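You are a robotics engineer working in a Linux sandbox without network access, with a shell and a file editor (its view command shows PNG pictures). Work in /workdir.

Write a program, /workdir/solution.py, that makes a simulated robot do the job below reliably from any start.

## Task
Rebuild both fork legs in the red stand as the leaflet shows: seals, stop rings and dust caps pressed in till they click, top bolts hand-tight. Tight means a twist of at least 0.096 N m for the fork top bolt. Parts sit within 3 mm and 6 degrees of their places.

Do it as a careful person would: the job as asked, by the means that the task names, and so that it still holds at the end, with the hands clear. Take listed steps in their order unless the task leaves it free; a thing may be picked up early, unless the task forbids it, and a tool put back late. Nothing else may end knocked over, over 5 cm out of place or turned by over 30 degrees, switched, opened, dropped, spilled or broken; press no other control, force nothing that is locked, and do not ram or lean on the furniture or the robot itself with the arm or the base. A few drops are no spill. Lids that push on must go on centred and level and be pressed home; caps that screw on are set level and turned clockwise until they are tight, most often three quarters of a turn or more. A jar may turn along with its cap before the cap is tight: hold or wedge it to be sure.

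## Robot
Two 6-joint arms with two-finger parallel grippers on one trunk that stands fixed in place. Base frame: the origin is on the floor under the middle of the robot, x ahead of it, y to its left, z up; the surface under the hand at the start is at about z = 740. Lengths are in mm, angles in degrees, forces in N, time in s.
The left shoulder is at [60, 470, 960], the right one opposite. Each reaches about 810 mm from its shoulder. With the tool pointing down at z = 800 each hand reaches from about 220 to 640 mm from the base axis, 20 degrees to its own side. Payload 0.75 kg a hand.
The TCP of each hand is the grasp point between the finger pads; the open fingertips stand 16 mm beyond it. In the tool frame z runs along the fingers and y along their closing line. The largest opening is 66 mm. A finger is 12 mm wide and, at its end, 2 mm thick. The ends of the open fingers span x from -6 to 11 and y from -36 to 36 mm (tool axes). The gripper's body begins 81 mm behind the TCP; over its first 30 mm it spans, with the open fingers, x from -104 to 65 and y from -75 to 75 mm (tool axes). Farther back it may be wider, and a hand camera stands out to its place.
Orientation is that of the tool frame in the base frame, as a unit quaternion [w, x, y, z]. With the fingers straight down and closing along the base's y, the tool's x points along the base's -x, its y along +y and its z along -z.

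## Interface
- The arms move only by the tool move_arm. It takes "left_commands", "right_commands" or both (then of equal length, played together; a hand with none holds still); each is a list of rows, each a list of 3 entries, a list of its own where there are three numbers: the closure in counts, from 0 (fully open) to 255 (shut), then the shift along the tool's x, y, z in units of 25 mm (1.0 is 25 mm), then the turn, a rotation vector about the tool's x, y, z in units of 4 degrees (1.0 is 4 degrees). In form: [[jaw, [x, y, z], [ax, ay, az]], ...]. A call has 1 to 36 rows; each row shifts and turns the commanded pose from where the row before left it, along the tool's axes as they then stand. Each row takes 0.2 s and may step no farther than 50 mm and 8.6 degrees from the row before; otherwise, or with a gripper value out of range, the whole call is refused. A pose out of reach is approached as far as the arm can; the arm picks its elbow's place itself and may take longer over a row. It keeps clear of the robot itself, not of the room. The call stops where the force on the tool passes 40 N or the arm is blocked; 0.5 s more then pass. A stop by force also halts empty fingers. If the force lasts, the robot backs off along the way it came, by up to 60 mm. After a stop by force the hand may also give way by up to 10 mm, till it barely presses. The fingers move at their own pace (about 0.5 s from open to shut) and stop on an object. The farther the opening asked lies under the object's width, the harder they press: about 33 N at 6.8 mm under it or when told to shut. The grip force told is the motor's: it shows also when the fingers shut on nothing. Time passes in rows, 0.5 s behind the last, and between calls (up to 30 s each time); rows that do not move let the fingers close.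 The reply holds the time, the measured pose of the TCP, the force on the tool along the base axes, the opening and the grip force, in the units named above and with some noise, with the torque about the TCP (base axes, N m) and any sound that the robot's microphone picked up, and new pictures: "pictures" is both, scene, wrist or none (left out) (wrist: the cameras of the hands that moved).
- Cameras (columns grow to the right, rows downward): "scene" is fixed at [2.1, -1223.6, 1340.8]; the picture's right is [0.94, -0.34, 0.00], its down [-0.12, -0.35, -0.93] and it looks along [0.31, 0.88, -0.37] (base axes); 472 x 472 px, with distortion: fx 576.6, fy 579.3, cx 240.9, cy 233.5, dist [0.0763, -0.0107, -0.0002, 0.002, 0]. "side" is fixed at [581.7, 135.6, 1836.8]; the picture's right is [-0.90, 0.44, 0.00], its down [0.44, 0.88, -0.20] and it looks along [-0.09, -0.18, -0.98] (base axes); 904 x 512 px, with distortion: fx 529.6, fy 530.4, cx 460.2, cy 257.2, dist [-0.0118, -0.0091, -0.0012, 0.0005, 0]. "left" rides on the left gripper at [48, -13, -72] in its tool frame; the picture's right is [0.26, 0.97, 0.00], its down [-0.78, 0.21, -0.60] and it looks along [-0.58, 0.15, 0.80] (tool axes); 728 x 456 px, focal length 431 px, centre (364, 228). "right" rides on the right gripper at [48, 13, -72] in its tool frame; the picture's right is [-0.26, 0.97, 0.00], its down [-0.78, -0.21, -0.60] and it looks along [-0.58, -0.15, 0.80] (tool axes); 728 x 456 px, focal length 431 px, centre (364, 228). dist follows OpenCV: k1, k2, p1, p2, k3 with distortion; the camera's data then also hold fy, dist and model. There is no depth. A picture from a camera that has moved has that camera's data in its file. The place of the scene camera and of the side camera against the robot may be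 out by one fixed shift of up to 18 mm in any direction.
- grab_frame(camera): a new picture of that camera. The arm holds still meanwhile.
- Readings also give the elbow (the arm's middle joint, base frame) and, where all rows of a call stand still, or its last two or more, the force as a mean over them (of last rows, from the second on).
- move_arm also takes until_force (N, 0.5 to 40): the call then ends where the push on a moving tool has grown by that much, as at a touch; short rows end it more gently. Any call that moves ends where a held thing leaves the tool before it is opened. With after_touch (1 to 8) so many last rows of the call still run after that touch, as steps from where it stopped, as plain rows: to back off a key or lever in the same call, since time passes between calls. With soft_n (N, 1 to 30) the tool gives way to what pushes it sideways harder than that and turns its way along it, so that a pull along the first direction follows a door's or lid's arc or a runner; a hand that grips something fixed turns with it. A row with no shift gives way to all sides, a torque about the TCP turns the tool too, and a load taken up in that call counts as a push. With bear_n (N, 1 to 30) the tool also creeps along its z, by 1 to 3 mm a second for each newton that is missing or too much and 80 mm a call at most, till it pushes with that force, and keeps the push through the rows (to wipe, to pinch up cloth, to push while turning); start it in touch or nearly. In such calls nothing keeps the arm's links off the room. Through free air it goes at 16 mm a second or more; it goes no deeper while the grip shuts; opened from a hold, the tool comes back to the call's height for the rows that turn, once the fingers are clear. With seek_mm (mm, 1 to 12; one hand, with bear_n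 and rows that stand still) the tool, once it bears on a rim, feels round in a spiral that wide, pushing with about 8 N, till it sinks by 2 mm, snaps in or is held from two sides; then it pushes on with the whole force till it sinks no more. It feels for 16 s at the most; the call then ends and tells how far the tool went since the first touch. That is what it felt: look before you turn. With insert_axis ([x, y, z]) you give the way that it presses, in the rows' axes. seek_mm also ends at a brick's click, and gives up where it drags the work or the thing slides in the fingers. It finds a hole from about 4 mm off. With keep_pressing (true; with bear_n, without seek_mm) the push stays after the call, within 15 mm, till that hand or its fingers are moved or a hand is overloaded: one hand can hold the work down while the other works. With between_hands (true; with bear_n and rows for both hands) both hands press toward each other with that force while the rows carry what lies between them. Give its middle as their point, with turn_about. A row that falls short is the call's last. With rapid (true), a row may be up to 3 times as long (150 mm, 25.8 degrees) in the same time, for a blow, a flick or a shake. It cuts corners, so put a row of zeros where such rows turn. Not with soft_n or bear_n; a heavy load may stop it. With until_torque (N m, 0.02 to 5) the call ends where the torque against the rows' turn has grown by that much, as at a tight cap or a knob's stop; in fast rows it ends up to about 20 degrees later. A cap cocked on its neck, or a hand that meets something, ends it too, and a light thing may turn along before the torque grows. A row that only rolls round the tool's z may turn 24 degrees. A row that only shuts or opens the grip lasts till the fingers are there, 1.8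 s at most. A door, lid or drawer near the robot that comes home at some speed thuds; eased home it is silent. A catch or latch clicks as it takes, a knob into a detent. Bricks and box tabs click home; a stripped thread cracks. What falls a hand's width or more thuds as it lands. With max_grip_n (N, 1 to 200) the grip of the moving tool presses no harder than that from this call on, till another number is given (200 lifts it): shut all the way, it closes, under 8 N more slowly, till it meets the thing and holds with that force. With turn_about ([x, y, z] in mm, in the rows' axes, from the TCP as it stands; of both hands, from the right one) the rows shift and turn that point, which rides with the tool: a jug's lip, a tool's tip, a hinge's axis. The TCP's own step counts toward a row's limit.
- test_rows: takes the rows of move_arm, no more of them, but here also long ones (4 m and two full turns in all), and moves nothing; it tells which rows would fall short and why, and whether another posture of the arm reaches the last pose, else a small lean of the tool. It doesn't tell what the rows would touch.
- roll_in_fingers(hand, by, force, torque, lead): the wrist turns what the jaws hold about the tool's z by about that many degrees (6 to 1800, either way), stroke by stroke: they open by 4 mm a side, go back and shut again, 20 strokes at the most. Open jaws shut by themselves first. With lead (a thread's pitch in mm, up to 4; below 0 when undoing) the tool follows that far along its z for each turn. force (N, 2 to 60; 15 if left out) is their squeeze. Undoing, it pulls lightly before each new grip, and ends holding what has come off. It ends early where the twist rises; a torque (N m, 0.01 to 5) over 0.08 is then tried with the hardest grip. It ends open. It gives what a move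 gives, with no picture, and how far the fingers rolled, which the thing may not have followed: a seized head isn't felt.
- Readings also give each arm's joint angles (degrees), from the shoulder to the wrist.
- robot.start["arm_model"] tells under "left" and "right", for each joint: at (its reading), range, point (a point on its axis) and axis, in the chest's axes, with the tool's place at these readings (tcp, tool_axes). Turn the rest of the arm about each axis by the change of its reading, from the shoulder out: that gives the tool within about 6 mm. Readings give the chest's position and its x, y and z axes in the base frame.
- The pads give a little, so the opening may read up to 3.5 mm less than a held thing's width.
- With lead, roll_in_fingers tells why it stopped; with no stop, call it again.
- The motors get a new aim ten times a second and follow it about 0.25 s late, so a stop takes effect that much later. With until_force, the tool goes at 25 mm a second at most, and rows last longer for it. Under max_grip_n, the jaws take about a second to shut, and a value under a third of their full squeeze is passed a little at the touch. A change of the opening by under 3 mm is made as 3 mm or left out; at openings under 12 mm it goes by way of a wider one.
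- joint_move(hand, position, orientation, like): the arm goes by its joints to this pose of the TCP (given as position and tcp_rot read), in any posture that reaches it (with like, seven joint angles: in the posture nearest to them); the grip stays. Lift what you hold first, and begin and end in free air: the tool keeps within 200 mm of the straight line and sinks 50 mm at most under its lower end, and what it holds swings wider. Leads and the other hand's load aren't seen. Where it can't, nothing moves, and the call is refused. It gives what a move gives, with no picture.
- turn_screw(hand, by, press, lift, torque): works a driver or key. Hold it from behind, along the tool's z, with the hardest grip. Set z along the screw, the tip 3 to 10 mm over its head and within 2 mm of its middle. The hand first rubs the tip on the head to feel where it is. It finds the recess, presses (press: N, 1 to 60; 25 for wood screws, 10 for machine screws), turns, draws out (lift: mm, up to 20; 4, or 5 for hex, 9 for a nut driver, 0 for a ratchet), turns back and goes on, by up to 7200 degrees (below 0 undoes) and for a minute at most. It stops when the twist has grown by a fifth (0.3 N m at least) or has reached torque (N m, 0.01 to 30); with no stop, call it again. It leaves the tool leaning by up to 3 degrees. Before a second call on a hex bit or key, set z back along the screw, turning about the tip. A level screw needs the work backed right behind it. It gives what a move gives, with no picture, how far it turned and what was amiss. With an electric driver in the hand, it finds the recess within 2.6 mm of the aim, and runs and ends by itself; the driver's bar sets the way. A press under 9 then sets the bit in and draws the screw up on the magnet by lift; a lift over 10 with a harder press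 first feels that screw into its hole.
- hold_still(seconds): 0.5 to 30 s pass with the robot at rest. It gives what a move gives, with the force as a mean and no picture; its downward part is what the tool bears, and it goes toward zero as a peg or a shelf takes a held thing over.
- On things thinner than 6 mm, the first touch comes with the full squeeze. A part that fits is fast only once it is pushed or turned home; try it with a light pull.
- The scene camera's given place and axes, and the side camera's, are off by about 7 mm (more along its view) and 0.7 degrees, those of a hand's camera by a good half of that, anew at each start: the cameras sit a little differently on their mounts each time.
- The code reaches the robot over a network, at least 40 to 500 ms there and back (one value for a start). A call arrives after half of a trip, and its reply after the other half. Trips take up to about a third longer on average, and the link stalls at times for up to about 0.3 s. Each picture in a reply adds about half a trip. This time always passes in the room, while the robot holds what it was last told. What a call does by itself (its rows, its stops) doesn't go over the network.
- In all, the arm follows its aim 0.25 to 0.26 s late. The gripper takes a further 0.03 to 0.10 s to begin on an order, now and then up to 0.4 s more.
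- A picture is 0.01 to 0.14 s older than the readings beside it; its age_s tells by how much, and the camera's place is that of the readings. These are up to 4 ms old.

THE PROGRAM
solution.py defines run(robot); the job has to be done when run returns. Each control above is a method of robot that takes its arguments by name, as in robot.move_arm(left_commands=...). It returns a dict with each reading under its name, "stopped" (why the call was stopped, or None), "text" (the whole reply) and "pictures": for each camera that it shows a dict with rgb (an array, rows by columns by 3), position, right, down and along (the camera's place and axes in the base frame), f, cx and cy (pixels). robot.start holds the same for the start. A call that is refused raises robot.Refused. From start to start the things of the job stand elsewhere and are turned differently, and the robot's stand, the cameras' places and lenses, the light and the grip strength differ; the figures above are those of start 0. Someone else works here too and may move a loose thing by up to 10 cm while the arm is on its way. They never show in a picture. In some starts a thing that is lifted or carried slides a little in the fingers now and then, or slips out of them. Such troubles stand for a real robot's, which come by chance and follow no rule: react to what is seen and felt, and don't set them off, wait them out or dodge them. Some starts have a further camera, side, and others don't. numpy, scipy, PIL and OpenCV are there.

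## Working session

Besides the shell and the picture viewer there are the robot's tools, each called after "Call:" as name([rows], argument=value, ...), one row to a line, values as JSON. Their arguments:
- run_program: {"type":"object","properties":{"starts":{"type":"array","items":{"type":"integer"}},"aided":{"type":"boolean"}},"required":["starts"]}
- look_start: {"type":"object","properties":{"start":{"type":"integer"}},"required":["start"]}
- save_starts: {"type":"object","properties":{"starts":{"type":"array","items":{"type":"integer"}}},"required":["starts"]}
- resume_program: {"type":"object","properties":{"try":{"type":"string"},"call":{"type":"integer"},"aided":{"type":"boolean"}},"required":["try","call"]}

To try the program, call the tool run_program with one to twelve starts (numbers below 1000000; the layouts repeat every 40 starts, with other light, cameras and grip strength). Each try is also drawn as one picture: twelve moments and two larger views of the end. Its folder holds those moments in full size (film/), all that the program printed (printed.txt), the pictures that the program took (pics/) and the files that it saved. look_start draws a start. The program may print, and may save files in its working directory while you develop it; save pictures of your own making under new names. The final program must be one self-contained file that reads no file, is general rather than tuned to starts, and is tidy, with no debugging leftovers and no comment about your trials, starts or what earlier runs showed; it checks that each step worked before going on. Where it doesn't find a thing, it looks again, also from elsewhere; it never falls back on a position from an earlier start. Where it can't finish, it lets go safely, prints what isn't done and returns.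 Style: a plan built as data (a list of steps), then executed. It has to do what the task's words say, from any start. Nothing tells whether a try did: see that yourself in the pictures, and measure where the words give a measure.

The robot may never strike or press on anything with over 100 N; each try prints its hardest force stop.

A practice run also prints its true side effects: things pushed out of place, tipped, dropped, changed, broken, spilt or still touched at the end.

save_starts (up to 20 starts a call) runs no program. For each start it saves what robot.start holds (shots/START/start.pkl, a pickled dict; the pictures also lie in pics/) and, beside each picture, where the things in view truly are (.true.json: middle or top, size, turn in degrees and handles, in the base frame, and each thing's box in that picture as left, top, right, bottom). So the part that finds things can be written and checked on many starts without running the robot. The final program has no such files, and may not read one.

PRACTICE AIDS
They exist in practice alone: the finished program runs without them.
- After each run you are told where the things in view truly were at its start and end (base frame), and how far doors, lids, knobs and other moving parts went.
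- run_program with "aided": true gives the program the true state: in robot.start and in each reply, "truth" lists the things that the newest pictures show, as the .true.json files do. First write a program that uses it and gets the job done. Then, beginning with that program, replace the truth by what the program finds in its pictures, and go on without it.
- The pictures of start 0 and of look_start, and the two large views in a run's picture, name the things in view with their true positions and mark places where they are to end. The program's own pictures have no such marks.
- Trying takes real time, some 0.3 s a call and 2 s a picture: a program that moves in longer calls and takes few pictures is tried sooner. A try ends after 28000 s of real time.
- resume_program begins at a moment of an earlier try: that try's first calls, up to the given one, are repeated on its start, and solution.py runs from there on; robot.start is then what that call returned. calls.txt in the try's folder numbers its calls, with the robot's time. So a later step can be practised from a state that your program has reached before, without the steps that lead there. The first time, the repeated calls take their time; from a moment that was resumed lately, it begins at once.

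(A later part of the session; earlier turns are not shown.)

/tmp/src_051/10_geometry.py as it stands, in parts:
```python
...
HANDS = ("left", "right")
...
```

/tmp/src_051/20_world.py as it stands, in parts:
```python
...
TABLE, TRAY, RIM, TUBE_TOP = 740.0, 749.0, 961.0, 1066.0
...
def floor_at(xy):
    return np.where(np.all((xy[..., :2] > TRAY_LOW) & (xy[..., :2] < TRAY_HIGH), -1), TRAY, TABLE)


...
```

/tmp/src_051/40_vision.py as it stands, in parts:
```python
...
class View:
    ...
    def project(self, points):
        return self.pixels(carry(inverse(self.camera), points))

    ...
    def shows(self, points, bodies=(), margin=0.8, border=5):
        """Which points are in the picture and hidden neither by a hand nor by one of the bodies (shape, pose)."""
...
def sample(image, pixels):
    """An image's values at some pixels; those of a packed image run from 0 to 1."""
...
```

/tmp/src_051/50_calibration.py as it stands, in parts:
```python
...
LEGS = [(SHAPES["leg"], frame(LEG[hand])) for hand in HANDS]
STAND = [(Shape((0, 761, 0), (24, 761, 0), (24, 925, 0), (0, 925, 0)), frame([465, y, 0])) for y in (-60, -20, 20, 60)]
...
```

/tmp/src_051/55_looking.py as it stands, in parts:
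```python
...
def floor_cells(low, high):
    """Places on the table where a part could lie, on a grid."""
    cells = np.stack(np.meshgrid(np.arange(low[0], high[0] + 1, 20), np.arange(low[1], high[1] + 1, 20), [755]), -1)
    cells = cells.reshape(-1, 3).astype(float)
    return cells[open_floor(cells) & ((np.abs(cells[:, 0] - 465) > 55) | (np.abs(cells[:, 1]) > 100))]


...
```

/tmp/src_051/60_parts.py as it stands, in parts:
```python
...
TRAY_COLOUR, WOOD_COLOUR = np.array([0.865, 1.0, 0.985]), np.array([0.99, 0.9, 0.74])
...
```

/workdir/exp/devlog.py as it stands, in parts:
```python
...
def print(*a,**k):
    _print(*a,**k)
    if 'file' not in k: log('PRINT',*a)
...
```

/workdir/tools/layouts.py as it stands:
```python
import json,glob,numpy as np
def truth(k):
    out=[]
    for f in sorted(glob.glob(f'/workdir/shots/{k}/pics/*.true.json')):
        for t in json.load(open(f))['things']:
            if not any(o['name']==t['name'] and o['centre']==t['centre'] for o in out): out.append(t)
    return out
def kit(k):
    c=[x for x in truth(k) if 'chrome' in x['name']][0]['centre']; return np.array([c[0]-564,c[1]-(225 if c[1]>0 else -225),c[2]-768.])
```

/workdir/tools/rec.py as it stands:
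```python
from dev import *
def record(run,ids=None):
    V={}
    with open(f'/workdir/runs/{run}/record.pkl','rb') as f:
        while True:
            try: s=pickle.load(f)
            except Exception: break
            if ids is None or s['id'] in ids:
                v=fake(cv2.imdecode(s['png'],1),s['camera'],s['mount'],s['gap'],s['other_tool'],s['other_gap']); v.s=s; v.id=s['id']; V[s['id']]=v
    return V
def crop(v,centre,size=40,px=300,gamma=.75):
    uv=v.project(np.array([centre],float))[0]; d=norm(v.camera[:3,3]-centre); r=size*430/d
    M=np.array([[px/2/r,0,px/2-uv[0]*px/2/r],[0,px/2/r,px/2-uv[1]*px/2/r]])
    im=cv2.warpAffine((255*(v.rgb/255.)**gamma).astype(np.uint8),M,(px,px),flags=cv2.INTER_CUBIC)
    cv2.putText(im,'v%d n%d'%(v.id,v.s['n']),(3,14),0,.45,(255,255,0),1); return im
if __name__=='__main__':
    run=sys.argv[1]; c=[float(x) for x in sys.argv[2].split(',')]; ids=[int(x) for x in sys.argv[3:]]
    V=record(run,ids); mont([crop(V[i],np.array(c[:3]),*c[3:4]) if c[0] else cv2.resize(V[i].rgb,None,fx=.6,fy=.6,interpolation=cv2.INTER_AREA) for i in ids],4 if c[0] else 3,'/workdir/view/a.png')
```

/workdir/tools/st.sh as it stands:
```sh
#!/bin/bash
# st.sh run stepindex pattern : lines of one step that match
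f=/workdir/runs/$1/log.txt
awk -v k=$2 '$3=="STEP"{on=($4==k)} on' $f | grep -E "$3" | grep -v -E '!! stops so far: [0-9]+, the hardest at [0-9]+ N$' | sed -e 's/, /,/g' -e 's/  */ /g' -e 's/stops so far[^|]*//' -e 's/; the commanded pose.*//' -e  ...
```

```bash
cd /workdir; W=260 tools/st.sh 051_start59 7 'PRINT|> take |refit|spot|search|set_down|set_gap|!!' | grep -v -E 'take (left|right) spacer@\[748' | cut -c1-230| uniq | head -60; cd tools; OMP_NUM_THREADS=1 timeout 100 python3 rec.py 051_start59 0,0,0 227 228 229
```

```text
578  > take left spacer@[660.8,511.2,749.4]^[-3.4,56.8,6.4]
582  refit (v227) spacer -> (spacer@[660.8,510.5,749.4]^[0.4,55.9,-12.6] 0.26) TRUE far
582  PRINT left leg,spacer onto the spring: the spacer is not where it was
582  > search spacer [660.8,511.2,749.4]
585  spot spacer 1 ['(spacer@[665.4,564,749.1]^[21.7,53,-0.6] 0.47)','(spacer@[691.8,517.3,748.9]^[1.2,57.3,-0] 0.58)','(spacer@[721,516.7,749]^[1.2,57.3,-0.1] 0.53)']
587  spot spacer 2 ['(spacer@[748.3,512,749.2]^[0.3,57.3,0.1] 0.86)','(spacer@[554.5,511.3,749]^[-0.1,57,5.9] 0.56)','(spacer@[529.7,511.2,748.9]^[0.6,57,5.5] 0.68)','(spacer@[500.3,511.6,749.2]^[-0.9,57,6.1] 0.67)','(spacer@[665.
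588  PRINT left leg,spacer onto the spring: the hands find no way to take the spacer
655  refit (v245 v251 v247) washer -> (washer@[327.1,-135.1,763.5]^[-0.3,0.1] 0.84) TRUE [327,-135,764] tilt 0
655  refit (v245 v246 v251) ring -> (ring@[327.3,-270.4,764]^[-0.1,0.1] 0.65) TRUE [327,-270,764] tilt 0
655  refit (v245 v251 v246) damper -> (damper@[393.7,-179.8,761.2]^[0,-57.3,0.1] 0.74) TRUE [394,-180,761] tilt 90
655  refit (v252 v245 v246) spring -> (spring@[504.2,-199.7,763.4]^[0,-57.3,-0] 0.82) TRUE [504,-200,764] tilt 90
655  refit (v252 v248 v245) tube -> (tube@[563.9,-225.2,767.5]^[0.1,-57.3,0] 0.79) TRUE [564,-225,768] tilt 90
655  refit (v236 v247 v233) driver -> (driver@[337.6,-0.2,780.5]^[0.1,-0.5] 0.85)
655  spot seal 18 ['(seal@[311.1,-174.1,754.1]^[-0.1,0.1] 0.79)','(seal@[428.5,-455.3,748.6]^[3.2,-7.1,56.8] 0.53)']
655  spot cap 18 ['(cap@[425.6,-452.5,748.2]^[0.7,-0.2] 0.84)','(cap@[310.6,-173.3,756.1]^[-3.3,6.6,56.8] 0.59)']
655  spot spacer 18 ['(spacer@[618.1,334.4,751.7]^[57.1,-1.8,-3.7] 0.81)','(spacer@[344.7,-439.7,752.3]^[0.1,0.1] 0.89)','(spacer@[673.3,-51.6,749.6]^[6.5,56.9,-2.8] 0.70)','(spacer@[636.6,-448.6,750.8]^[57,-5.7,-0.1] 0.68)','(spa
655  spot bolt 18 ['(bolt@[444.3,286.9,762]^[0.2,-0.5] 0.84)','(bolt@[491.3,-419.6,752.1]^[-0.2,-0.5] 0.80)']
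655  > search washer
655  > search seal
655  > search ring
655  > search driver
655  > search tube
655  > search cap
655  > search damper
655  > search spring
655  > search spacer
655  > search bolt
655  > take left spacer@[618.1,334.4,751.7]^[57.1,-1.8,-3.7]
659  refit (v259) spacer -> (spacer@[617.8,334,751.7]^[57.2,-2.3,-3.1] 0.80) TRUE [619,334,750] tilt 90
661  refit (v260) spacer -> (spacer@[617.7,334,751.3]^[57.2,-2.4,-2.5] 0.27) TRUE [619,334,750] tilt 90
661  PRINT left leg,spacer onto the spring: the spacer is not where it was
662  set_gap left 45.80 gap 45.6 force 0
663  > search spacer [617.8,334,751.7]
665  spot spacer 1 ['(spacer@[620.2,333.6,749.2]^[57.2,-2.9,2] 0.84)']
665  > take left spacer@[620.2,333.6,749.2]^[57.2,-2.9,2]
667  refit (v262) spacer -> (spacer@[618.1,333.8,751]^[57.2,-3,1.7] 0.84) TRUE [619,334,750] tilt 90
669  refit (v263) spacer -> (spacer@[618.4,333.8,751.2]^[57.2,-1.8,-3.6] 0.27) TRUE [619,334,750] tilt 90
669  PRINT left leg,spacer onto the spring: the spacer is not where it was
669  > search spacer [618.1,333.8,751]
671  spot spacer 1 ['(spacer@[620.1,333.5,748.6]^[57.2,-2.9,1.7] 0.85)']
671  > take left spacer@[620.1,333.5,748.6]^[57.2,-2.9,1.7]
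673  refit (v265) spacer -> (spacer@[621.2,333.6,746.8]^[57.2,-2.1,-1.2] 0.87) TRUE [619,334,750] tilt 90
675  refit (v266) spacer -> (spacer@[620.8,333.7,747.8]^[57.3,-1.7,0] 0.23) TRUE [619,334,750] tilt 90
675  PRINT left leg,spacer onto the spring: the spacer is not where it was
675  > search spacer [621.2,333.6,746.8]
677  spot spacer 1 ['(spacer@[619.5,333.7,750.2]^[57.2,-2.5,0.6] 0.84)']
677  > take left spacer@[619.5,333.7,750.2]^[57.2,-2.5,0.6]
679  refit (v268) spacer -> (spacer@[617.5,333.7,751.3]^[57.2,-2.1,-2.7] 0.81) TRUE [619,334,750] tilt 90
681  refit (v269) spacer -> (spacer@[617.8,334.1,751.4]^[57.2,-1.9,-2.7] 0.28) TRUE [619,334,750] tilt 90
681  PRINT left leg,spacer onto the spring: the spacer is not where it was
681  > search spacer [617.5,333.7,751.3]
683  spot spacer 1 ['(spacer@[619.7,333.7,749.6]^[57.2,-2.6,1.5] 0.84)']
683  > take left spacer@[619.7,333.7,749.6]^[57.2,-2.6,1.5]
686  refit (v271) spacer -> (spacer@[619.9,333.7,750.4]^[57.2,-2.8,0.1] 0.90) TRUE [619,334,750] tilt 90
688  refit (v272) spacer -> (spacer@[619.5,334.1,750.8]^[57.2,-2.8,-0.3] 0.91) TRUE [619,334,750] tilt 90
693  set_gap left 0.00 gap 18.7 force 29.8
716  set_gap left 31 gap 30.7 force 0.1
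719  refit (v284 v285) spacer -> (spacer@[464,58.9,1064.6]^[-18.2,11,53.2] 0.48) TRUE [465,60,1039] tilt 180
719  refit (v284 v285) spacer -> (spacer@[464.4,59.4,1065.1]^[-4.5,-21.1,53.1] 0.47) TRUE [465,60,1039] tilt 180
719  refit (v284 v285) spacer -> (spacer@[460.7,59.6,1067.4]^[-2,-21.6,53] 0.50) TRUE [465,60,1039] tilt 180
```

View /workdir/view/a.png

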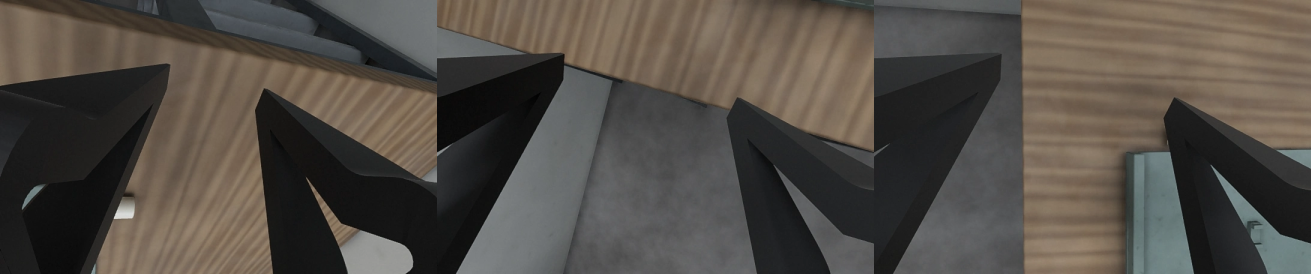

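```bash
cd /workdir; W=260 tools/st.sh 051_start59 7 'fit .v26[0-3]' | head; cd tools; OMP_NUM_THREADS=1 timeout 100 python3 rec.py 051_start59 0,0,0 259 260 272; python3 - <<'E'
from layouts import *
import numpy as np
P=[]
for k in range(40):
    for t in truth(k):
        if t['name'] in ('spring spacer','fork oil seal','fork dust cap','fork top bolt'): P.append(np.array(t['centre'])-kit(k))
P=np.array(P); print(P.min(0),P.max(0),len(P)); print(sorted(P[:,0].round())[-15:],sorted(P[:,0].round())[:10],sorted(P[:,1].round())[-10:],sorted(P[:,1].round())[:10])
print({t['name'] for t in truth(0)})
E
```

```text
661  fit (v260) spacer moved [-0.1,-0,-0.4] turn 0.6 share 0.77 157
661  refit (v260) spacer -> (spacer@[617.7,334,751.3]^[57.2,-2.4,-2.5] 0.27) TRUE [619,334,750] tilt 90
667  fit (v262) spacer moved [-2.1,0.3,1.8] turn 0.3 share 0.77 158
667  refit (v262) spacer -> (spacer@[618.1,333.8,751]^[57.2,-3,1.7] 0.84) TRUE [619,334,750] tilt 90
669  fit (v263) spacer moved [0.4,-0,0.2] turn 5.4 share 0.76 156
669  refit (v263) spacer -> (spacer@[618.4,333.8,751.2]^[57.2,-1.8,-3.6] 0.27) TRUE [619,334,750] tilt 90
[ 256. -470.  745.] [633. 403. 762.] 241
[np.float64(516.0), np.float64(516.0), np.float64(518.0), np.float64(519.0), np.float64(519.0), np.float64(521.0), np.float64(538.0), np.float64(559.0), np.float64(583.0), np.float64(619.0), np.float64(622.0), np.float64(623.0), np.float64(628.0), np.float64(631.0), np.float64(633.0)] [np.float64(256.0), np.float64(257.0), np.float64(269.0), np.float64(275.0), np.float64(275.0), np.float64(276.0), np.float64(277.0), np.float64(277.0), np.float64(279.0), np.float64(279.0)] [np.float64(355.0), np.float64(355.0), np.float64(355.0), np.float64(357.0), np.float64(357.0), np.float64(358.0), np.float64(360.0), np.float64(364.0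), np.float64(368.0), np.float64(403.0)] [np.float64(-470.0), np.float64(-468.0), np.float64(-467.0), np.float64(-459.0), np.float64(-457.0), np.float64(-453.0), np.float64(-444.0), np.float64(-444.0), np.float64(-440.0), np.float64(-439.0)]
{'fork oil seal', 'fork dust cap', 'wire stop ring', 'fork top bolt', 'short fork spring', 'chrome fork tube', 'damper rod', 'backing washer', 'spring spacer'}
```

View /workdir/view/a.png

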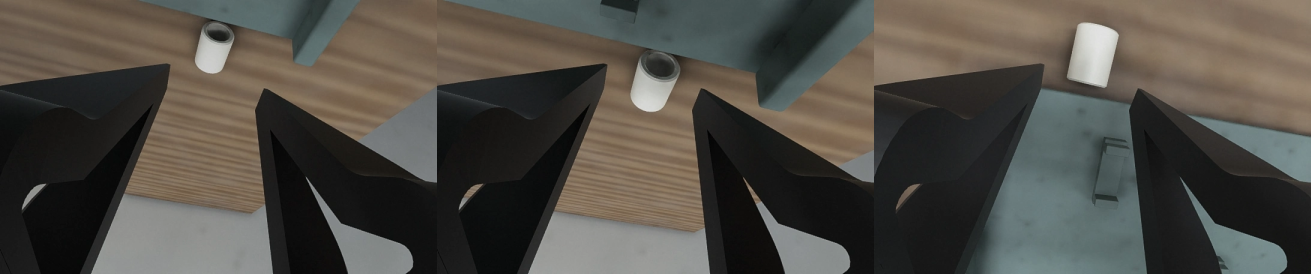

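View /workdir/start0/pics/000_side.png

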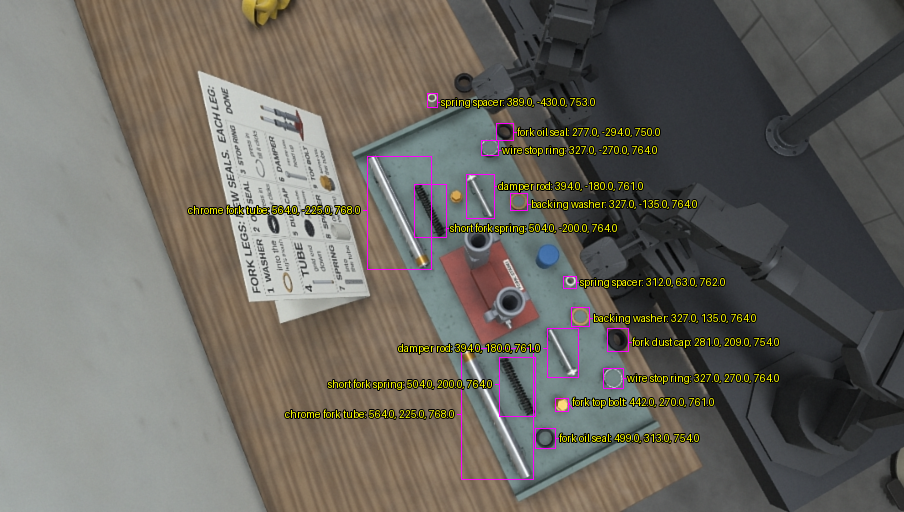

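```bash
cd /workdir/tools; cat > /tmp/li.py <<'E'
exec(open('/workdir/tools/rec.py').read().split("if __name__")[0])
for run in ('051_start59','051_start43'):
  V=record(run)
  for hand in HANDS:
    out=[]
    for i,view in V.items():
        if view.s['hand']!=hand: continue
        cells = floor_cells((260, -500), (610, 500)); cells[:, 2] = floor_at(cells[:, :2])
        cells = cells[view.shows(cells, STAND + LEGS, 3)]
        if len(cells)<=8: out.append((i,len(cells),0,np.nan,np.nan,np.nan)); continue
        rgb = cv2.GaussianBlur(view.rgb.astype(np.float32), (0, 0), 0.6)
        l = np.median(sample(rgb, view.project(cells)) / np.where(cells[:, 2:] == TRAY, TRAY_COLOUR, WOOD_COLOUR), 0)
        out.append((i,len(cells),(cells[:,2]==TRAY).mean(),l.mean(),(l[0]-l[2])/(l[0]+l[2]),(l[1]-l[0])/(l[1]+l[0])))
    o=np.array(out); print(run,hand,len(o),'no floor',np.isnan(o[:,3]).sum())
    print(' survey',np.nanmedian(o[:12,3:],0).round(3),' percentiles 2,10,50,90,98\n',np.nanpercentile(o[:,3:],[2,10,50,90,98],axis=0).T.round(3).tolist())
    if hand=='left' and '59' in run: print(o[np.isin(o[:,0],[259,260,262,263,271,272])].round(3).tolist())
  del V
E
OMP_NUM_THREADS=1 timeout 500 python3 /tmp/li.py
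```

```text
Traceback (most recent call last):
  File "/tmp/li.py", line 1, in <module>
    exec(open('/workdir/tools/rec.py').read().split("if __name__")[0])
    ~~~~^^^^^^^^^^^^^^^^^^^^^^^^^^^^^^^^^^^^^^^^^^^^^^^^^^^^^^^^^^^^^^
  File "<string>", line 1, in <module>
ModuleNotFoundError: No module named 'dev'
```

```bash
cd /workdir/tools; PYTHONPATH=/workdir/tools OMP_NUM_THREADS=1 timeout 500 python3 /tmp/li.py
```

```text
Traceback (most recent call last):
  File "/tmp/li.py", line 1, in <module>
    exec(open('/workdir/tools/rec.py').read().split("if __name__")[0])
    ~~~~^^^^^^^^^^^^^^^^^^^^^^^^^^^^^^^^^^^^^^^^^^^^^^^^^^^^^^^^^^^^^^
  File "<string>", line 1, in <module>
  File "/workdir/tools/dev.py", line 5, in <module>
    exec(build.source(),globals())
    ~~~~^^^^^^^^^^^^^^^^^^^^^^^^^^
  File "<string>", line 9, in <module>
ModuleNotFoundError: No module named 'cv2'
```

```bash
cd /workdir/tools; echo "PP=$PYTHONPATH"; cp /tmp/li.py ./li.py; OMP_NUM_THREADS=1 timeout 500 python3 li.py; rm li.py
```

```text
051_start59 left 288 no floor 77
 survey [129.67  -0.01  -0.  ]  percentiles 2,10,50,90,98
 [[91.308, 112.299, 125.446, 140.069, 150.046], [-0.193, -0.082, -0.022, -0.004, 0.006], [-0.032, -0.006, 0.009, 0.054, 0.107]]
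[[259.0, 12.0, 0.0, 115.037, -0.067, 0.054], [260.0, 14.0, 0.143, 98.829, -0.186, 0.11], [262.0, 7.0, 0.0, nan, nan, nan], [263.0, 10.0, 0.0, 97.286, -0.202, 0.137], [271.0, 39.0, 0.692, 123.159, -0.058, 0.04], [272.0, 18.0, 0.778, 111.241, -0.045, 0.007]]
051_start59 right 266 no floor 57
 survey [144.19   0.01  -0.01]  percentiles 2,10,50,90,98
 [[110.895, 124.116, 141.777, 154.31, 163.584], [-0.165, -0.024, -0.003, 0.02, 0.035], [-0.041, -0.025, -0.002, 0.019, 0.078]]
051_start43 left 239 no floor 1
 survey [133.96   0.     0.  ]  percentiles 2,10,50,90,98
 [[103.334, 117.416, 132.517, 147.201, 156.59], [-0.104, -0.044, -0.006, 0.009, 0.017], [-0.011, -0.007, 0.006, 0.035, 0.075]]
051_start43 right 248 no floor 12
 survey [139.04   0.01   0.  ]  percentiles 2,10,50,90,98
 [[109.813, 125.894, 138.749, 152.211, 157.497], [-0.184, -0.033, 0.002, 0.017, 0.033], [-0.021, -0.008, 0.006, 0.037, 0.098]]
```

```bash
cd /workdir; for s in 16 17; do W=220 tools/st.sh 051_start44 $s 'PRINT|> take |refit|spot|search|set_down' | head -12; done; echo ==== 69; W=220 tools/st.sh 051_start69 1 'PRINT|> take |refit|spot|search|set_down|set_gap|push|!!|enter|tamp|inspect' | head -90
```

```text
1179  > take left spacer@[450.8,324.2,762.3]^[-0.5,0.2]
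1182  refit (v421) spacer -> (spacer@[451,323.6,761.6]^[-0.5,1] 0.83) TRUE [451,324,762] tilt 0
1184  refit (v422) spacer -> (spacer@[451.2,323.2,762.8]^[0.3,-0.9] 0.29) TRUE [451,324,762] tilt 0
1184  PRINT left leg,spacer onto the spring: the spacer is not where it was
1184  > search spacer [451,323.6,761.6]
1186  spot spacer 1 ['(spacer@[451.2,324.5,758]^[22.7,52.5,-2.9] 0.61)']
1188  spot spacer 2 ['(spacer@[450.7,323.9,761.8]^[0.3,0.2] 0.83)']
1188  > take left spacer@[450.7,323.9,761.8]^[0.3,0.2]
1190  refit (v425) spacer -> (spacer@[450.6,323.8,762.5]^[0.4,0.3] 0.36) TRUE [451,324,762] tilt 0
1190  PRINT left leg,spacer onto the spring: the spacer is not where it was
1190  > search spacer [450.7,323.9,761.8]
1192  spot spacer 1 ['(spacer@[451,324.2,757.6]^[36.4,44.1,-3] 0.63)']
1224  > take left bolt@[510.5,364.3,763.3]^[-0.9,-0.3]
1228  refit (v441) bolt -> (bolt@[510.9,363.4,761.9]^[-0.3,0.2] 0.36) TRUE [511,364,761] tilt 0
1228  PRINT left leg,top bolt hand-tight: the bolt is not where it was
1228  > search bolt [510.5,364.3,763.3]
1230  spot bolt 1 ['(bolt@[511.5,363.9,759.2]^[-1.7,0.2] 0.89)']
1230  > take left bolt@[511.5,363.9,759.2]^[-1.7,0.2]
1232  refit (v443) bolt -> (bolt@[511.3,364.7,762.2]^[-0.5,-0.3] 0.79) TRUE [511,364,761] tilt 0
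1234  refit (v444) bolt -> (bolt@[511.1,364.2,762.1]^[-0.3,-0.5] 0.81) TRUE [511,364,761] tilt 0
1270  refit (v458 v459) bolt -> (bolt@[464.9,60,1073.4]^[0.1,-0.1] 0.72) TRUE [464,60,1072] tilt 0
1270  refit (v458 v459) bolt -> (bolt@[465,59.9,1071.7]^[-0.6,0.5] 0.74) TRUE [464,60,1072] tilt 0
1270  refit (v458 v459) bolt -> (bolt@[465,59.9,1071.7]^[-0.6,0.6] 0.74) TRUE [464,60,1072] tilt 0
1512  PRINT left leg,top bolt hand-tight: the fingers have missed the bolt's head
==== 69
95  > take right seal@[280.7,-223,750.8]^[-21.1,0.2,53.3]
98  refit (v45) seal -> (seal@[281.1,-222.6,750.2]^[-19,-0.7,54.1] 0.76) TRUE [281,-223,751] tilt 21
100  refit (v46) seal -> (seal@[281,-222.6,750.7]^[-19.3,-0.7,54] 0.82) TRUE [281,-223,751] tilt 21
103  set_gap right 38.50 gap 39 force 0
104  set_gap right 32 gap 32.2 force 1.5
117  > enter (right left) 0.00
119  < enter -> False
126  > enter (right left) 0.20
129  < enter -> False
151  > enter (right left) 0.40
154  < enter -> False
165  > enter (right left) 0.60
168  < enter -> False
179  > enter (right left) 0.80
182  < enter -> False
183  > set_down right ([400,-300,754]^[0,0] [320,-60,754]^[0,0])
190  set_gap right 48 gap 48.2 force 0
192  refit (v95) seal -> (seal@[396.5,-299,753.9]^[-0.2,0] 0.25) TRUE [391,-298,754] tilt 0
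192  PRINT right leg,oil seal pressed till it clicks: the seal is not where it was
192  > search seal [400,-300,754]
194  refit (v96) seal -> (seal@[400.1,-297.4,754.1]^[-0,-0] 0.21) TRUE [391,-298,754] tilt 0
194  spot seal 1 ['(seal@[391.2,-297.1,752.2]^[-1.9,0.4,-57.3] 0.88)']
194  > take right seal@[391.2,-297.1,752.2]^[-1.9,0.4,-57.3]
194  > take right seal@[391.2,-297.1,752.2]^[-1.9,0.4,-57.3]
194  > take left seal@[391.2,-297.1,752.2]^[-1.9,0.4,-57.3]
195  > take right seal@[391.2,-297.1,752.2]^[-1.9,0.4,-57.3]
195  > take left seal@[391.2,-297.1,752.2]^[-1.9,0.4,-57.3]
195  PRINT right leg,oil seal pressed till it clicks: the hands find no way to take the seal
195  > take right seal@[391.2,-297.1,752.2]^[-1.9,0.4,-57.3]
195  > take right seal@[391.2,-297.1,752.2]^[-1.9,0.4,-57.3]
195  > take left seal@[391.2,-297.1,752.2]^[-1.9,0.4,-57.3]
195  > take right seal@[391.2,-297.1,752.2]^[-1.9,0.4,-57.3]
195  > take left seal@[391.2,-297.1,752.2]^[-1.9,0.4,-57.3]
195  PRINT right leg,oil seal pressed till it clicks: the hands find no way to take the seal
195  > take right seal@[391.2,-297.1,752.2]^[-1.9,0.4,-57.3]
195  > take right seal@[391.2,-297.1,752.2]^[-1.9,0.4,-57.3]
195  > take left seal@[391.2,-297.1,752.2]^[-1.9,0.4,-57.3]
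195  > take right seal@[391.2,-297.1,752.2]^[-1.9,0.4,-57.3]
195  > take left seal@[391.2,-297.1,752.2]^[-1.9,0.4,-57.3]
195  PRINT right leg,oil seal pressed till it clicks: the hands find no way to take the seal
268  refit (v121 v116 v106) driver -> (driver@[335.7,-0.2,779.1]^[0.8,-0.5] 0.93)
268  refit (v101 v98 v106) washer -> (washer@[327.1,135,763.8]^[-0.3,-0.1] 0.83) TRUE [327,135,764] tilt 0
268  refit (v98 v99 v101) ring -> (ring@[327.2,270.1,763.9]^[-0.1,-0.1] 0.65) TRUE [327,270,764] tilt 0
268  refit (v114 v121 v115) ring -> (ring@[327.1,-270.4,763.4]^[0.1,0.1] 0.53) TRUE [327,-270,764] tilt 0
268  refit (v98 v102 v99) damper -> (damper@[393.6,180,761.2]^[0.2,57.3,0] 0.75) TRUE [394,180,761] tilt 90
268  refit (v114 v121 v106) damper -> (damper@[393.7,-180.4,760.5]^[0.1,-57.3,0] 0.68) TRUE [394,-180,761] tilt 90
268  refit (v107 v100 v103) spring -> (spring@[503.7,199.8,764.9]^[-0,57.3,0] 0.82) TRUE [504,200,764] tilt 90
268  refit (v117 v120 v114) spring -> (spring@[503.8,-200,763.7]^[0.1,-57.3,-0.1] 0.82) TRUE [504,-200,764] tilt 90
268  refit (v100 v103 v98) tube -> (tube@[563.6,225.6,768]^[0,57.3,0] 0.83) TRUE [564,225,768] tilt 90
268  refit (v117 v118 v120) tube -> (tube@[564.1,-225.3,767.5]^[0,-57.3,-0] 0.76) TRUE [564,-225,768] tilt 90
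268  refit (v114 v115 v119) seal -> (seal@[396.4,-299.2,752.7]^[0.1,-0] 0.47) TRUE [391,-298,754] tilt 0
268  spot seal 20 ['(seal@[451.2,174.9,754.9]^[2.1,1.2] 0.77)','(seal@[325.4,344.3,752.6]^[-3.5,-3.8] 0.48)','(seal@[395,-420.9,745.8]^[3.7,-3] 0.49)']
268  spot cap 20 ['(cap@[323.2,348,757.7]^[-0.4,-0.3] 0.85)','(cap@[393.3,-416.8,747.6]^[0.4,-0.5] 0.82)','(cap@[451.3,174.6,758.7]^[1.3,-0.9] 0.54)']
268  spot spacer 20 ['(spacer@[463.1,-258.9,761.4]^[0.1,-0.6] 0.91)','(spacer@[370.2,75,761.5]^[-0.1,0.1] 0.85)','(spacer@[700.2,-27.8,750.3]^[52.9,21.6,4.9] 0.66)']
268  spot bolt 20 ['(bolt@[376.3,274.8,761.6]^[-0.1,1.4] 0.87)','(bolt@[447.9,-191,762.1]^[0.9,-0.2] 0.89)']
268  > search washer
268  > search seal
268  > search ring
268  > search driver
268  > search tube
268  > search cap
268  > search damper
268  > search spring
268  > search spacer
268  > search bolt
268  > take right seal@[396.4,-299.2,752.7]^[0.1,-0]
270  refit (v128) seal -> (seal@[392.6,-298.3,753]^[-0.2,-0.2] 0.90) TRUE [391,-298,754] tilt 0
273  refit (v129) seal -> (seal@[391.8,-296.3,753.1]^[0.1,-0.5] 0.85) TRUE [391,-298,754] tilt 0
275  refit (v130) seal -> (seal@[392.1,-296.7,753.7]^[0.3,-0.9] 0.84) TRUE [391,-298,754] tilt 0
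278  set_gap right 38.50 gap 39 force 0
279  set_gap right 32 gap 32.2 force 0.9
294  > enter (right left) 0.00
297  < enter -> False
303  > enter (right left) 0.20
306  < enter -> False
317  > enter (right left) 0.40
319  < enter -> False
330  > enter (right left) 0.60
333  < enter -> True
334  set_gap right 48 gap 48.2 force 0.1
335  > inspect right seal@[465.7,-59.7,961.3]^[0.3,-0.3]
337  refit (v164 v165) seal -> (seal@[464,-61.4,957.8]^[18.4,-16.1,51.8] 0.64) TRUE [465,-60,948] tilt 0
337  refit (v164 v165) seal -> (seal@[468.6,-60.8,960.5]^[23.6,-3.1,52.1] 0.57) TRUE [465,-60,948] tilt 0
337  refit (v164 v165) seal -> (seal@[465,-60,954.9]^[0.8,-1.6] 0.62) TRUE [465,-60,948] tilt 0
337  > tamp right seal@[464,-61.4,957.8]^[18.4,-16.1,51.8]
349  < tamp -> True
349  > inspect right seal@[464,-61.4,957.8]^[18.4,-16.1,51.8]
351  refit (v167) seal -> (seal@[464.8,-61.3,958.1]^[24.2,-3.3,51.8] 0.63) TRUE [465,-60,948] tilt 0
351  refit (v167) seal -> (seal@[461.6,-61.9,958.2]^[16.3,7.7,54.4] 0.52) TRUE [465,-60,948] tilt 0
351  refit (v167) seal -> (seal@[462.3,-62.2,958.5]^[4.2,-20.2,53.5] 0.49) TRUE [465,-60,948] tilt 0
```

```bash
cd /workdir; W=230 tools/st.sh 051_start69 1 '.' | awk '$1>=104 && $1<=130' | grep -v 'fit (v' | cut -c1-200 | head -60; echo ...;  W=230 tools/st.sh 051_start69 1 'PRINT|> take |spot|search|set_down|set_gap|push|!!|enter|tamp|inspect' | awk '$1>=351' | head -40
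```

```text
104  set_gap right 32 gap 32.2 force 1.5
105  glide right miss [0.5,-0.5,-0.1] gap 32.2/1.2 F [7,1,-1] held [281.6,-222.2,795.7]^[-19.3,-0.6,53.9]
106  find_in_hand right -> True held [282.3,-222.5,795.7]^[-20.7,-0.6,53.4] tip [284.1,-222.5,791.1] TRUE [282,-223,796] tilt 22
106  < take -> True
106  > lead_in right
106  > bring_over right
108  travel right gap 32.2/1.2 F [-3,-3,-2] held [464.8,-60.5,992]^[0,0.2] miss [0,0,0.1,-0.2,0.1,0.2]
109  travel left gap 66/0.1 F [-5,4,1] miss [-0.7,0.7,-0,0.2,-0.2,-0.2]
109  < bring_over -> (right left)
109  > gauge (right left)
110  find_in_hand right -> True held [463.8,-60,992.4]^[0.4,0.2] tip [463.8,-60,987.4] TRUE [463,-60,992] tilt 1
110  < gauge -> True held [463.8,-60,992.3]^[0.3,0.2] tip [463.8,-60.1,987.3] TRUE [463,-60,992] tilt 1
111  glide right miss [-0.1,1,-1.6] gap 32.2/1.2 F [-8,-8,-3] held [464.9,-59,971.4]^[0.2,0.3]
111  > gauge (right left)
112  find_in_hand right -> True held [465,-58.9,971.4]^[0.5,0.1] tip [465,-58.9,966.4] TRUE [465,-59,971] tilt 1
112  < gauge -> True held [465,-58.9,971.4]^[0.2,0.2] tip [465,-58.9,966.4] TRUE [465,-59,971] tilt 1
112  > centre (right left) [0,0,0]
116  settle right -> True 4 calls,miss [0.2,0,-0.1] above 3.9
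116  > gauge (right left)
117  find_in_hand right -> True held [464.7,-59.9,969.9]^[0.1,-0] tip [464.7,-59.9,964.9] TRUE [464,-60,970] tilt 1
117  < gauge -> True held [464.8,-59.9,969.9]^[0,0.1] tip [464.8,-59.9,964.9] TRUE [464,-60,970] tilt 1
117  < centre -> True
117  > enter (right left) 0.00
118  dip 8.27 point [464.6,-59.7,955.9] gap 32.2/0.7 F [-4,-4,-2] held [464.7,-59.7,960.9]^[0.7,0.7]
118  > gauge (right left)
119  find_in_hand right -> True held [465,-59.7,960.4]^[12.4,-1.5,55.9] tip [463.9,-59.6,955.6] TRUE [464,-60,961] tilt 14
119  < gauge -> True held [464.9,-59.5,960.3]^[12.5,-1.6,55.9] tip [463.8,-59.4,955.4] TRUE [464,-60,961] tilt 14
119  < enter -> False
120  glide right miss [0.3,0.2,-5.9] gap 32.2/0.8 F [6,6,0] held [465.1,-59.3,981.9]^[12.9,-1.3,55.8]
120  > gauge (right left)
121  find_in_hand right -> True held [465.1,-59.5,982.4]^[15.7,-1.9,55.1] tip [463.7,-59.3,977.6] TRUE [464,-59,983] tilt 17
121  < gauge -> True held [465.1,-59.5,982.4]^[15.4,-1.8,55.2] tip [463.7,-59.4,977.6] TRUE [464,-59,983] tilt 17
122  glide right miss [-0.8,-1.1,-6] gap 32.2/0.9 F [2,1,-2] held [464.1,-61.2,966.8]^[0.8,0.6]
122  > gauge (right left)
123  find_in_hand right -> True held [464.4,-60.9,966.4]^[0.3,0.8] tip [464.3,-61,961.4] TRUE [464,-61,967] tilt 2
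123  < gauge -> True held [464.6,-61,966]^[0.4,0.8] tip [464.5,-61.1,961] TRUE [464,-61,967] tilt 2
123  > centre (right left) [0,0,0]
125  settle right -> True 2 calls,miss [-0.1,-0.2,-0.2] above 4.2
125  > gauge (right left)
126  find_in_hand right -> True held [464.4,-59.8,970.6]^[0,-0] tip [464.4,-59.8,965.6] TRUE [464,-60,971] tilt 1
126  < gauge -> True held [464.7,-59.9,970.5]^[0,0.1] tip [464.7,-59.9,965.5] TRUE [464,-60,971] tilt 1
126  < centre -> True
126  > enter (right left) 0.20
127  dip 9.90 point [464.3,-59.8,957.7] gap 32.2/1.2 F [-4,-5,0] held [464.4,-59.8,962.7]^[0.7,0.6]
128  dip 3.47 point [464.3,-59.9,957.4] gap 32.2/1.3 F [1,1,-1] held [464.3,-59.8,962.4]^[0.7,0.7]
128  > gauge (right left)
129  find_in_hand right -> True held [464.1,-59.8,962.7]^[10.1,-1,56.4] tip [463.2,-59.7,957.8] TRUE [464,-60,963] tilt 8
129  < gauge -> True held [464.1,-59.8,962.7]^[10.1,-1.1,56.4] tip [463.2,-59.7,957.8] TRUE [464,-60,963] tilt 8
129  < enter -> False
130  glide right miss [-0,-0.1,-3.5] gap 32.2/1.1 F [7,7,-1] held [464,-59.9,984.3]^[10.3,-0.9,56.4]
130  > gauge (right left)
...
351  < inspect -> True
351  < inspect -> True
351  > take right driver@[335,0,779]^[0,0]
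358  set_gap right 0.00 gap 34.6 force 32.9
366  > enter (right left) 0.00
368  < enter -> True
372  !! heard: snap
373  push [10,6,10] z954.9 [-2,-6,10] z954.9 [14,18,18] z954.2 [5,2,2] z955.7
374  > set_down right ([336.3,-0.4,781.8]^[1.5,-0.2])
382  set_gap right 46.40 gap 46.6 force 0.1
```

```bash
cd /workdir; for r in runs/04[4-9]* runs/05*; do r=${r#runs/}; for s in 1 10; do echo -n "$r $s: "; W=400 tools/st.sh $r $s '< enter|> inspect|< tamp|PRINT|snap|< gauge' | awk '/< gauge/{g=$0; sub(/.*tip/,"",g); h=$0; sub(/ tip.*/,"",h); sub(/.*\^/,"",h); next} /< enter/{printf "%s%s ", ($NF=="True"?"+":"-"), h; next} /> inspect/{printf "insp "; next} /tamp/{printf "TAMP "; next} /snap/{printf "SNAP "; next} /PRINT/{sub(/.*: /,""); printf "<%s> ",$0}'; echo; done; done 2>/dev/null | grep -v ': $' | cut -c1-420
```

```text
044_start12 1: +[2,3.2] insp TAMP insp +[1.3,0.3] SNAP 
044_start12 10: -[0.1,0.3] -[-0.2,-0.7] -[-0,1.1] -[0.2,0.7] -[1.2,-0.1] <the seal does not go into its mouth> +[1.4,-1.2] insp TAMP insp <the seal has not gone into its place> <the seal is no longer in the left hand> insp +[0.3,-0.5] SNAP 
044_start19 1: +[5,-2,57] insp -[1.6,0] +[0.9,-1.4] SNAP 
044_start19 10: +[0.7,2.8] insp TAMP insp <the seal has not gone into its place> <the seal is no longer in the right hand> insp TAMP insp -[-0.2,-0.1] -[-1.1,-1] -[-0,0.1] <the seal does not click> insp TAMP insp +[0.4,0.8] SNAP 
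044_start28 1: +[1,-1.3] insp TAMP insp <the seal has not gone into its place> <the seal is no longer in the right hand> insp +[0.9,0.8] SNAP 
044_start28 10: +[2.5,-1.1] insp TAMP insp <the seal has not gone into its place> <the seal is no longer in the left hand> insp +[-2.6,2.5] SNAP 
044_start29 1: +[-5.1,0] insp TAMP insp <the seal has not gone into its place> <the seal is no longer in the right hand> insp TAMP insp <the seal is no longer in the right hand> insp -[1.9,0.3] -[0.3,-0.3] +[0.7,0.6] SNAP 
044_start29 10: -[4.4,-6.8,56.7] -[-1.3,-2] -[1.5,1] -[-1.5,-0.4] <the left arm cannot go straight to its goal> +[2.8,-4.7,57] insp TAMP insp <the seal has not gone into its place> <the seal is no longer in the left hand> insp +[0.4,-1.5] SNAP 
044_start4 1: <the seal is no longer in the right hand> insp +[0.8,-0.2] insp TAMP insp <the seal has not gone into its place> <the seal is no longer in the right hand> insp +[0.9,0.9] SNAP 
044_start4 10: +[1.1,-1.6] insp TAMP insp <the seal has not gone into its place> <the seal is no longer in the left hand> insp -[2.1,-0.8] -[1.1,0.7] +[0.7,-1.5] SNAP 
044_start6 1: +[-1.1,-1.4] insp +[1.1,-0.7] SNAP 
044_start6 10: -[-12,-8,55.5] <the right arm cannot go straight to its goal> <the seal sits in the hand so that it cannot be put in> +[-2.5,0.6] insp TAMP insp <the seal has not gone into its place> <the seal is no longer in the right hand> insp -[1.4,0.5] +[1.2,0.1] SNAP 
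051_start40 1: -[-0.2,-12.8,55.9] +[1.7,1.5] insp TAMP insp +[1.3,-0.5] SNAP 
051_start40 10: +[1.8,-0.1] insp TAMP insp +[1,0.2] SNAP 
051_start43 1: -[3.1,-12.1,55.9] +[-0.8,5.2] insp TAMP insp +[-0.4,-0.9] SNAP 
051_start43 10: -[-2.4,-8.7,56.6] -[-5,-13.7,55.4] -[-8,-15.7,54.5] <the right arm cannot go straight to its goal> <the seal sits in the hand so that it cannot be put in> <the seal is no longer in the right hand> insp -[-0.4,13.4,55.7] -[0.5,0.3] +[1.2,3] insp +[1,0.9] SNAP 
051_start44 1: +[0.8,1.4] insp +[0.1,0.3] SNAP 
051_start44 10: +[0.3,-1.5] insp +[1.1,0] SNAP 
051_start50 1: +[2.4,0.6] insp TAMP insp +[-0.3,-0.4] SNAP 
051_start50 10: +[1.6,-0.8] insp TAMP insp +[-0.3,-0.5] SNAP 
051_start59 1: -[9.7,0.6,56.5] -[2.3,-0.6] +[5.5,-0.3,57] insp TAMP insp -[1.5,-1.1] +[1.8,-0.6] SNAP 
051_start59 10: +[1,1] insp TAMP insp <the driver is not where it was> +[1.3,-0.2] SNAP 
051_start69 1: -[12.5,-1.6,55.9] -[10.1,-1.1,56.4] -[9.7,-1.9,56.4] -[7.1,0.4,56.9] -[-0.6,-0] <the seal is not where it was> <the hands find no way to take the seal> <the hands find no way to take the seal> <the hands find no way to take the seal> -[14.3,-1.1,55.5] -[16.2,-2.6,54.9] -[12.4,-0.7,55.9] +[0.3,-0.3] insp TAMP insp +[1.2,0.4] SNAP 
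051_start69 10: +[-0.5,1.2] insp +[1.5,-0] <the seal does not click> insp TAMP insp -[1,0.3] +[-1.5,1.9] <the seal does not click> insp TAMP insp +[1.3,0.2] SNAP 
```

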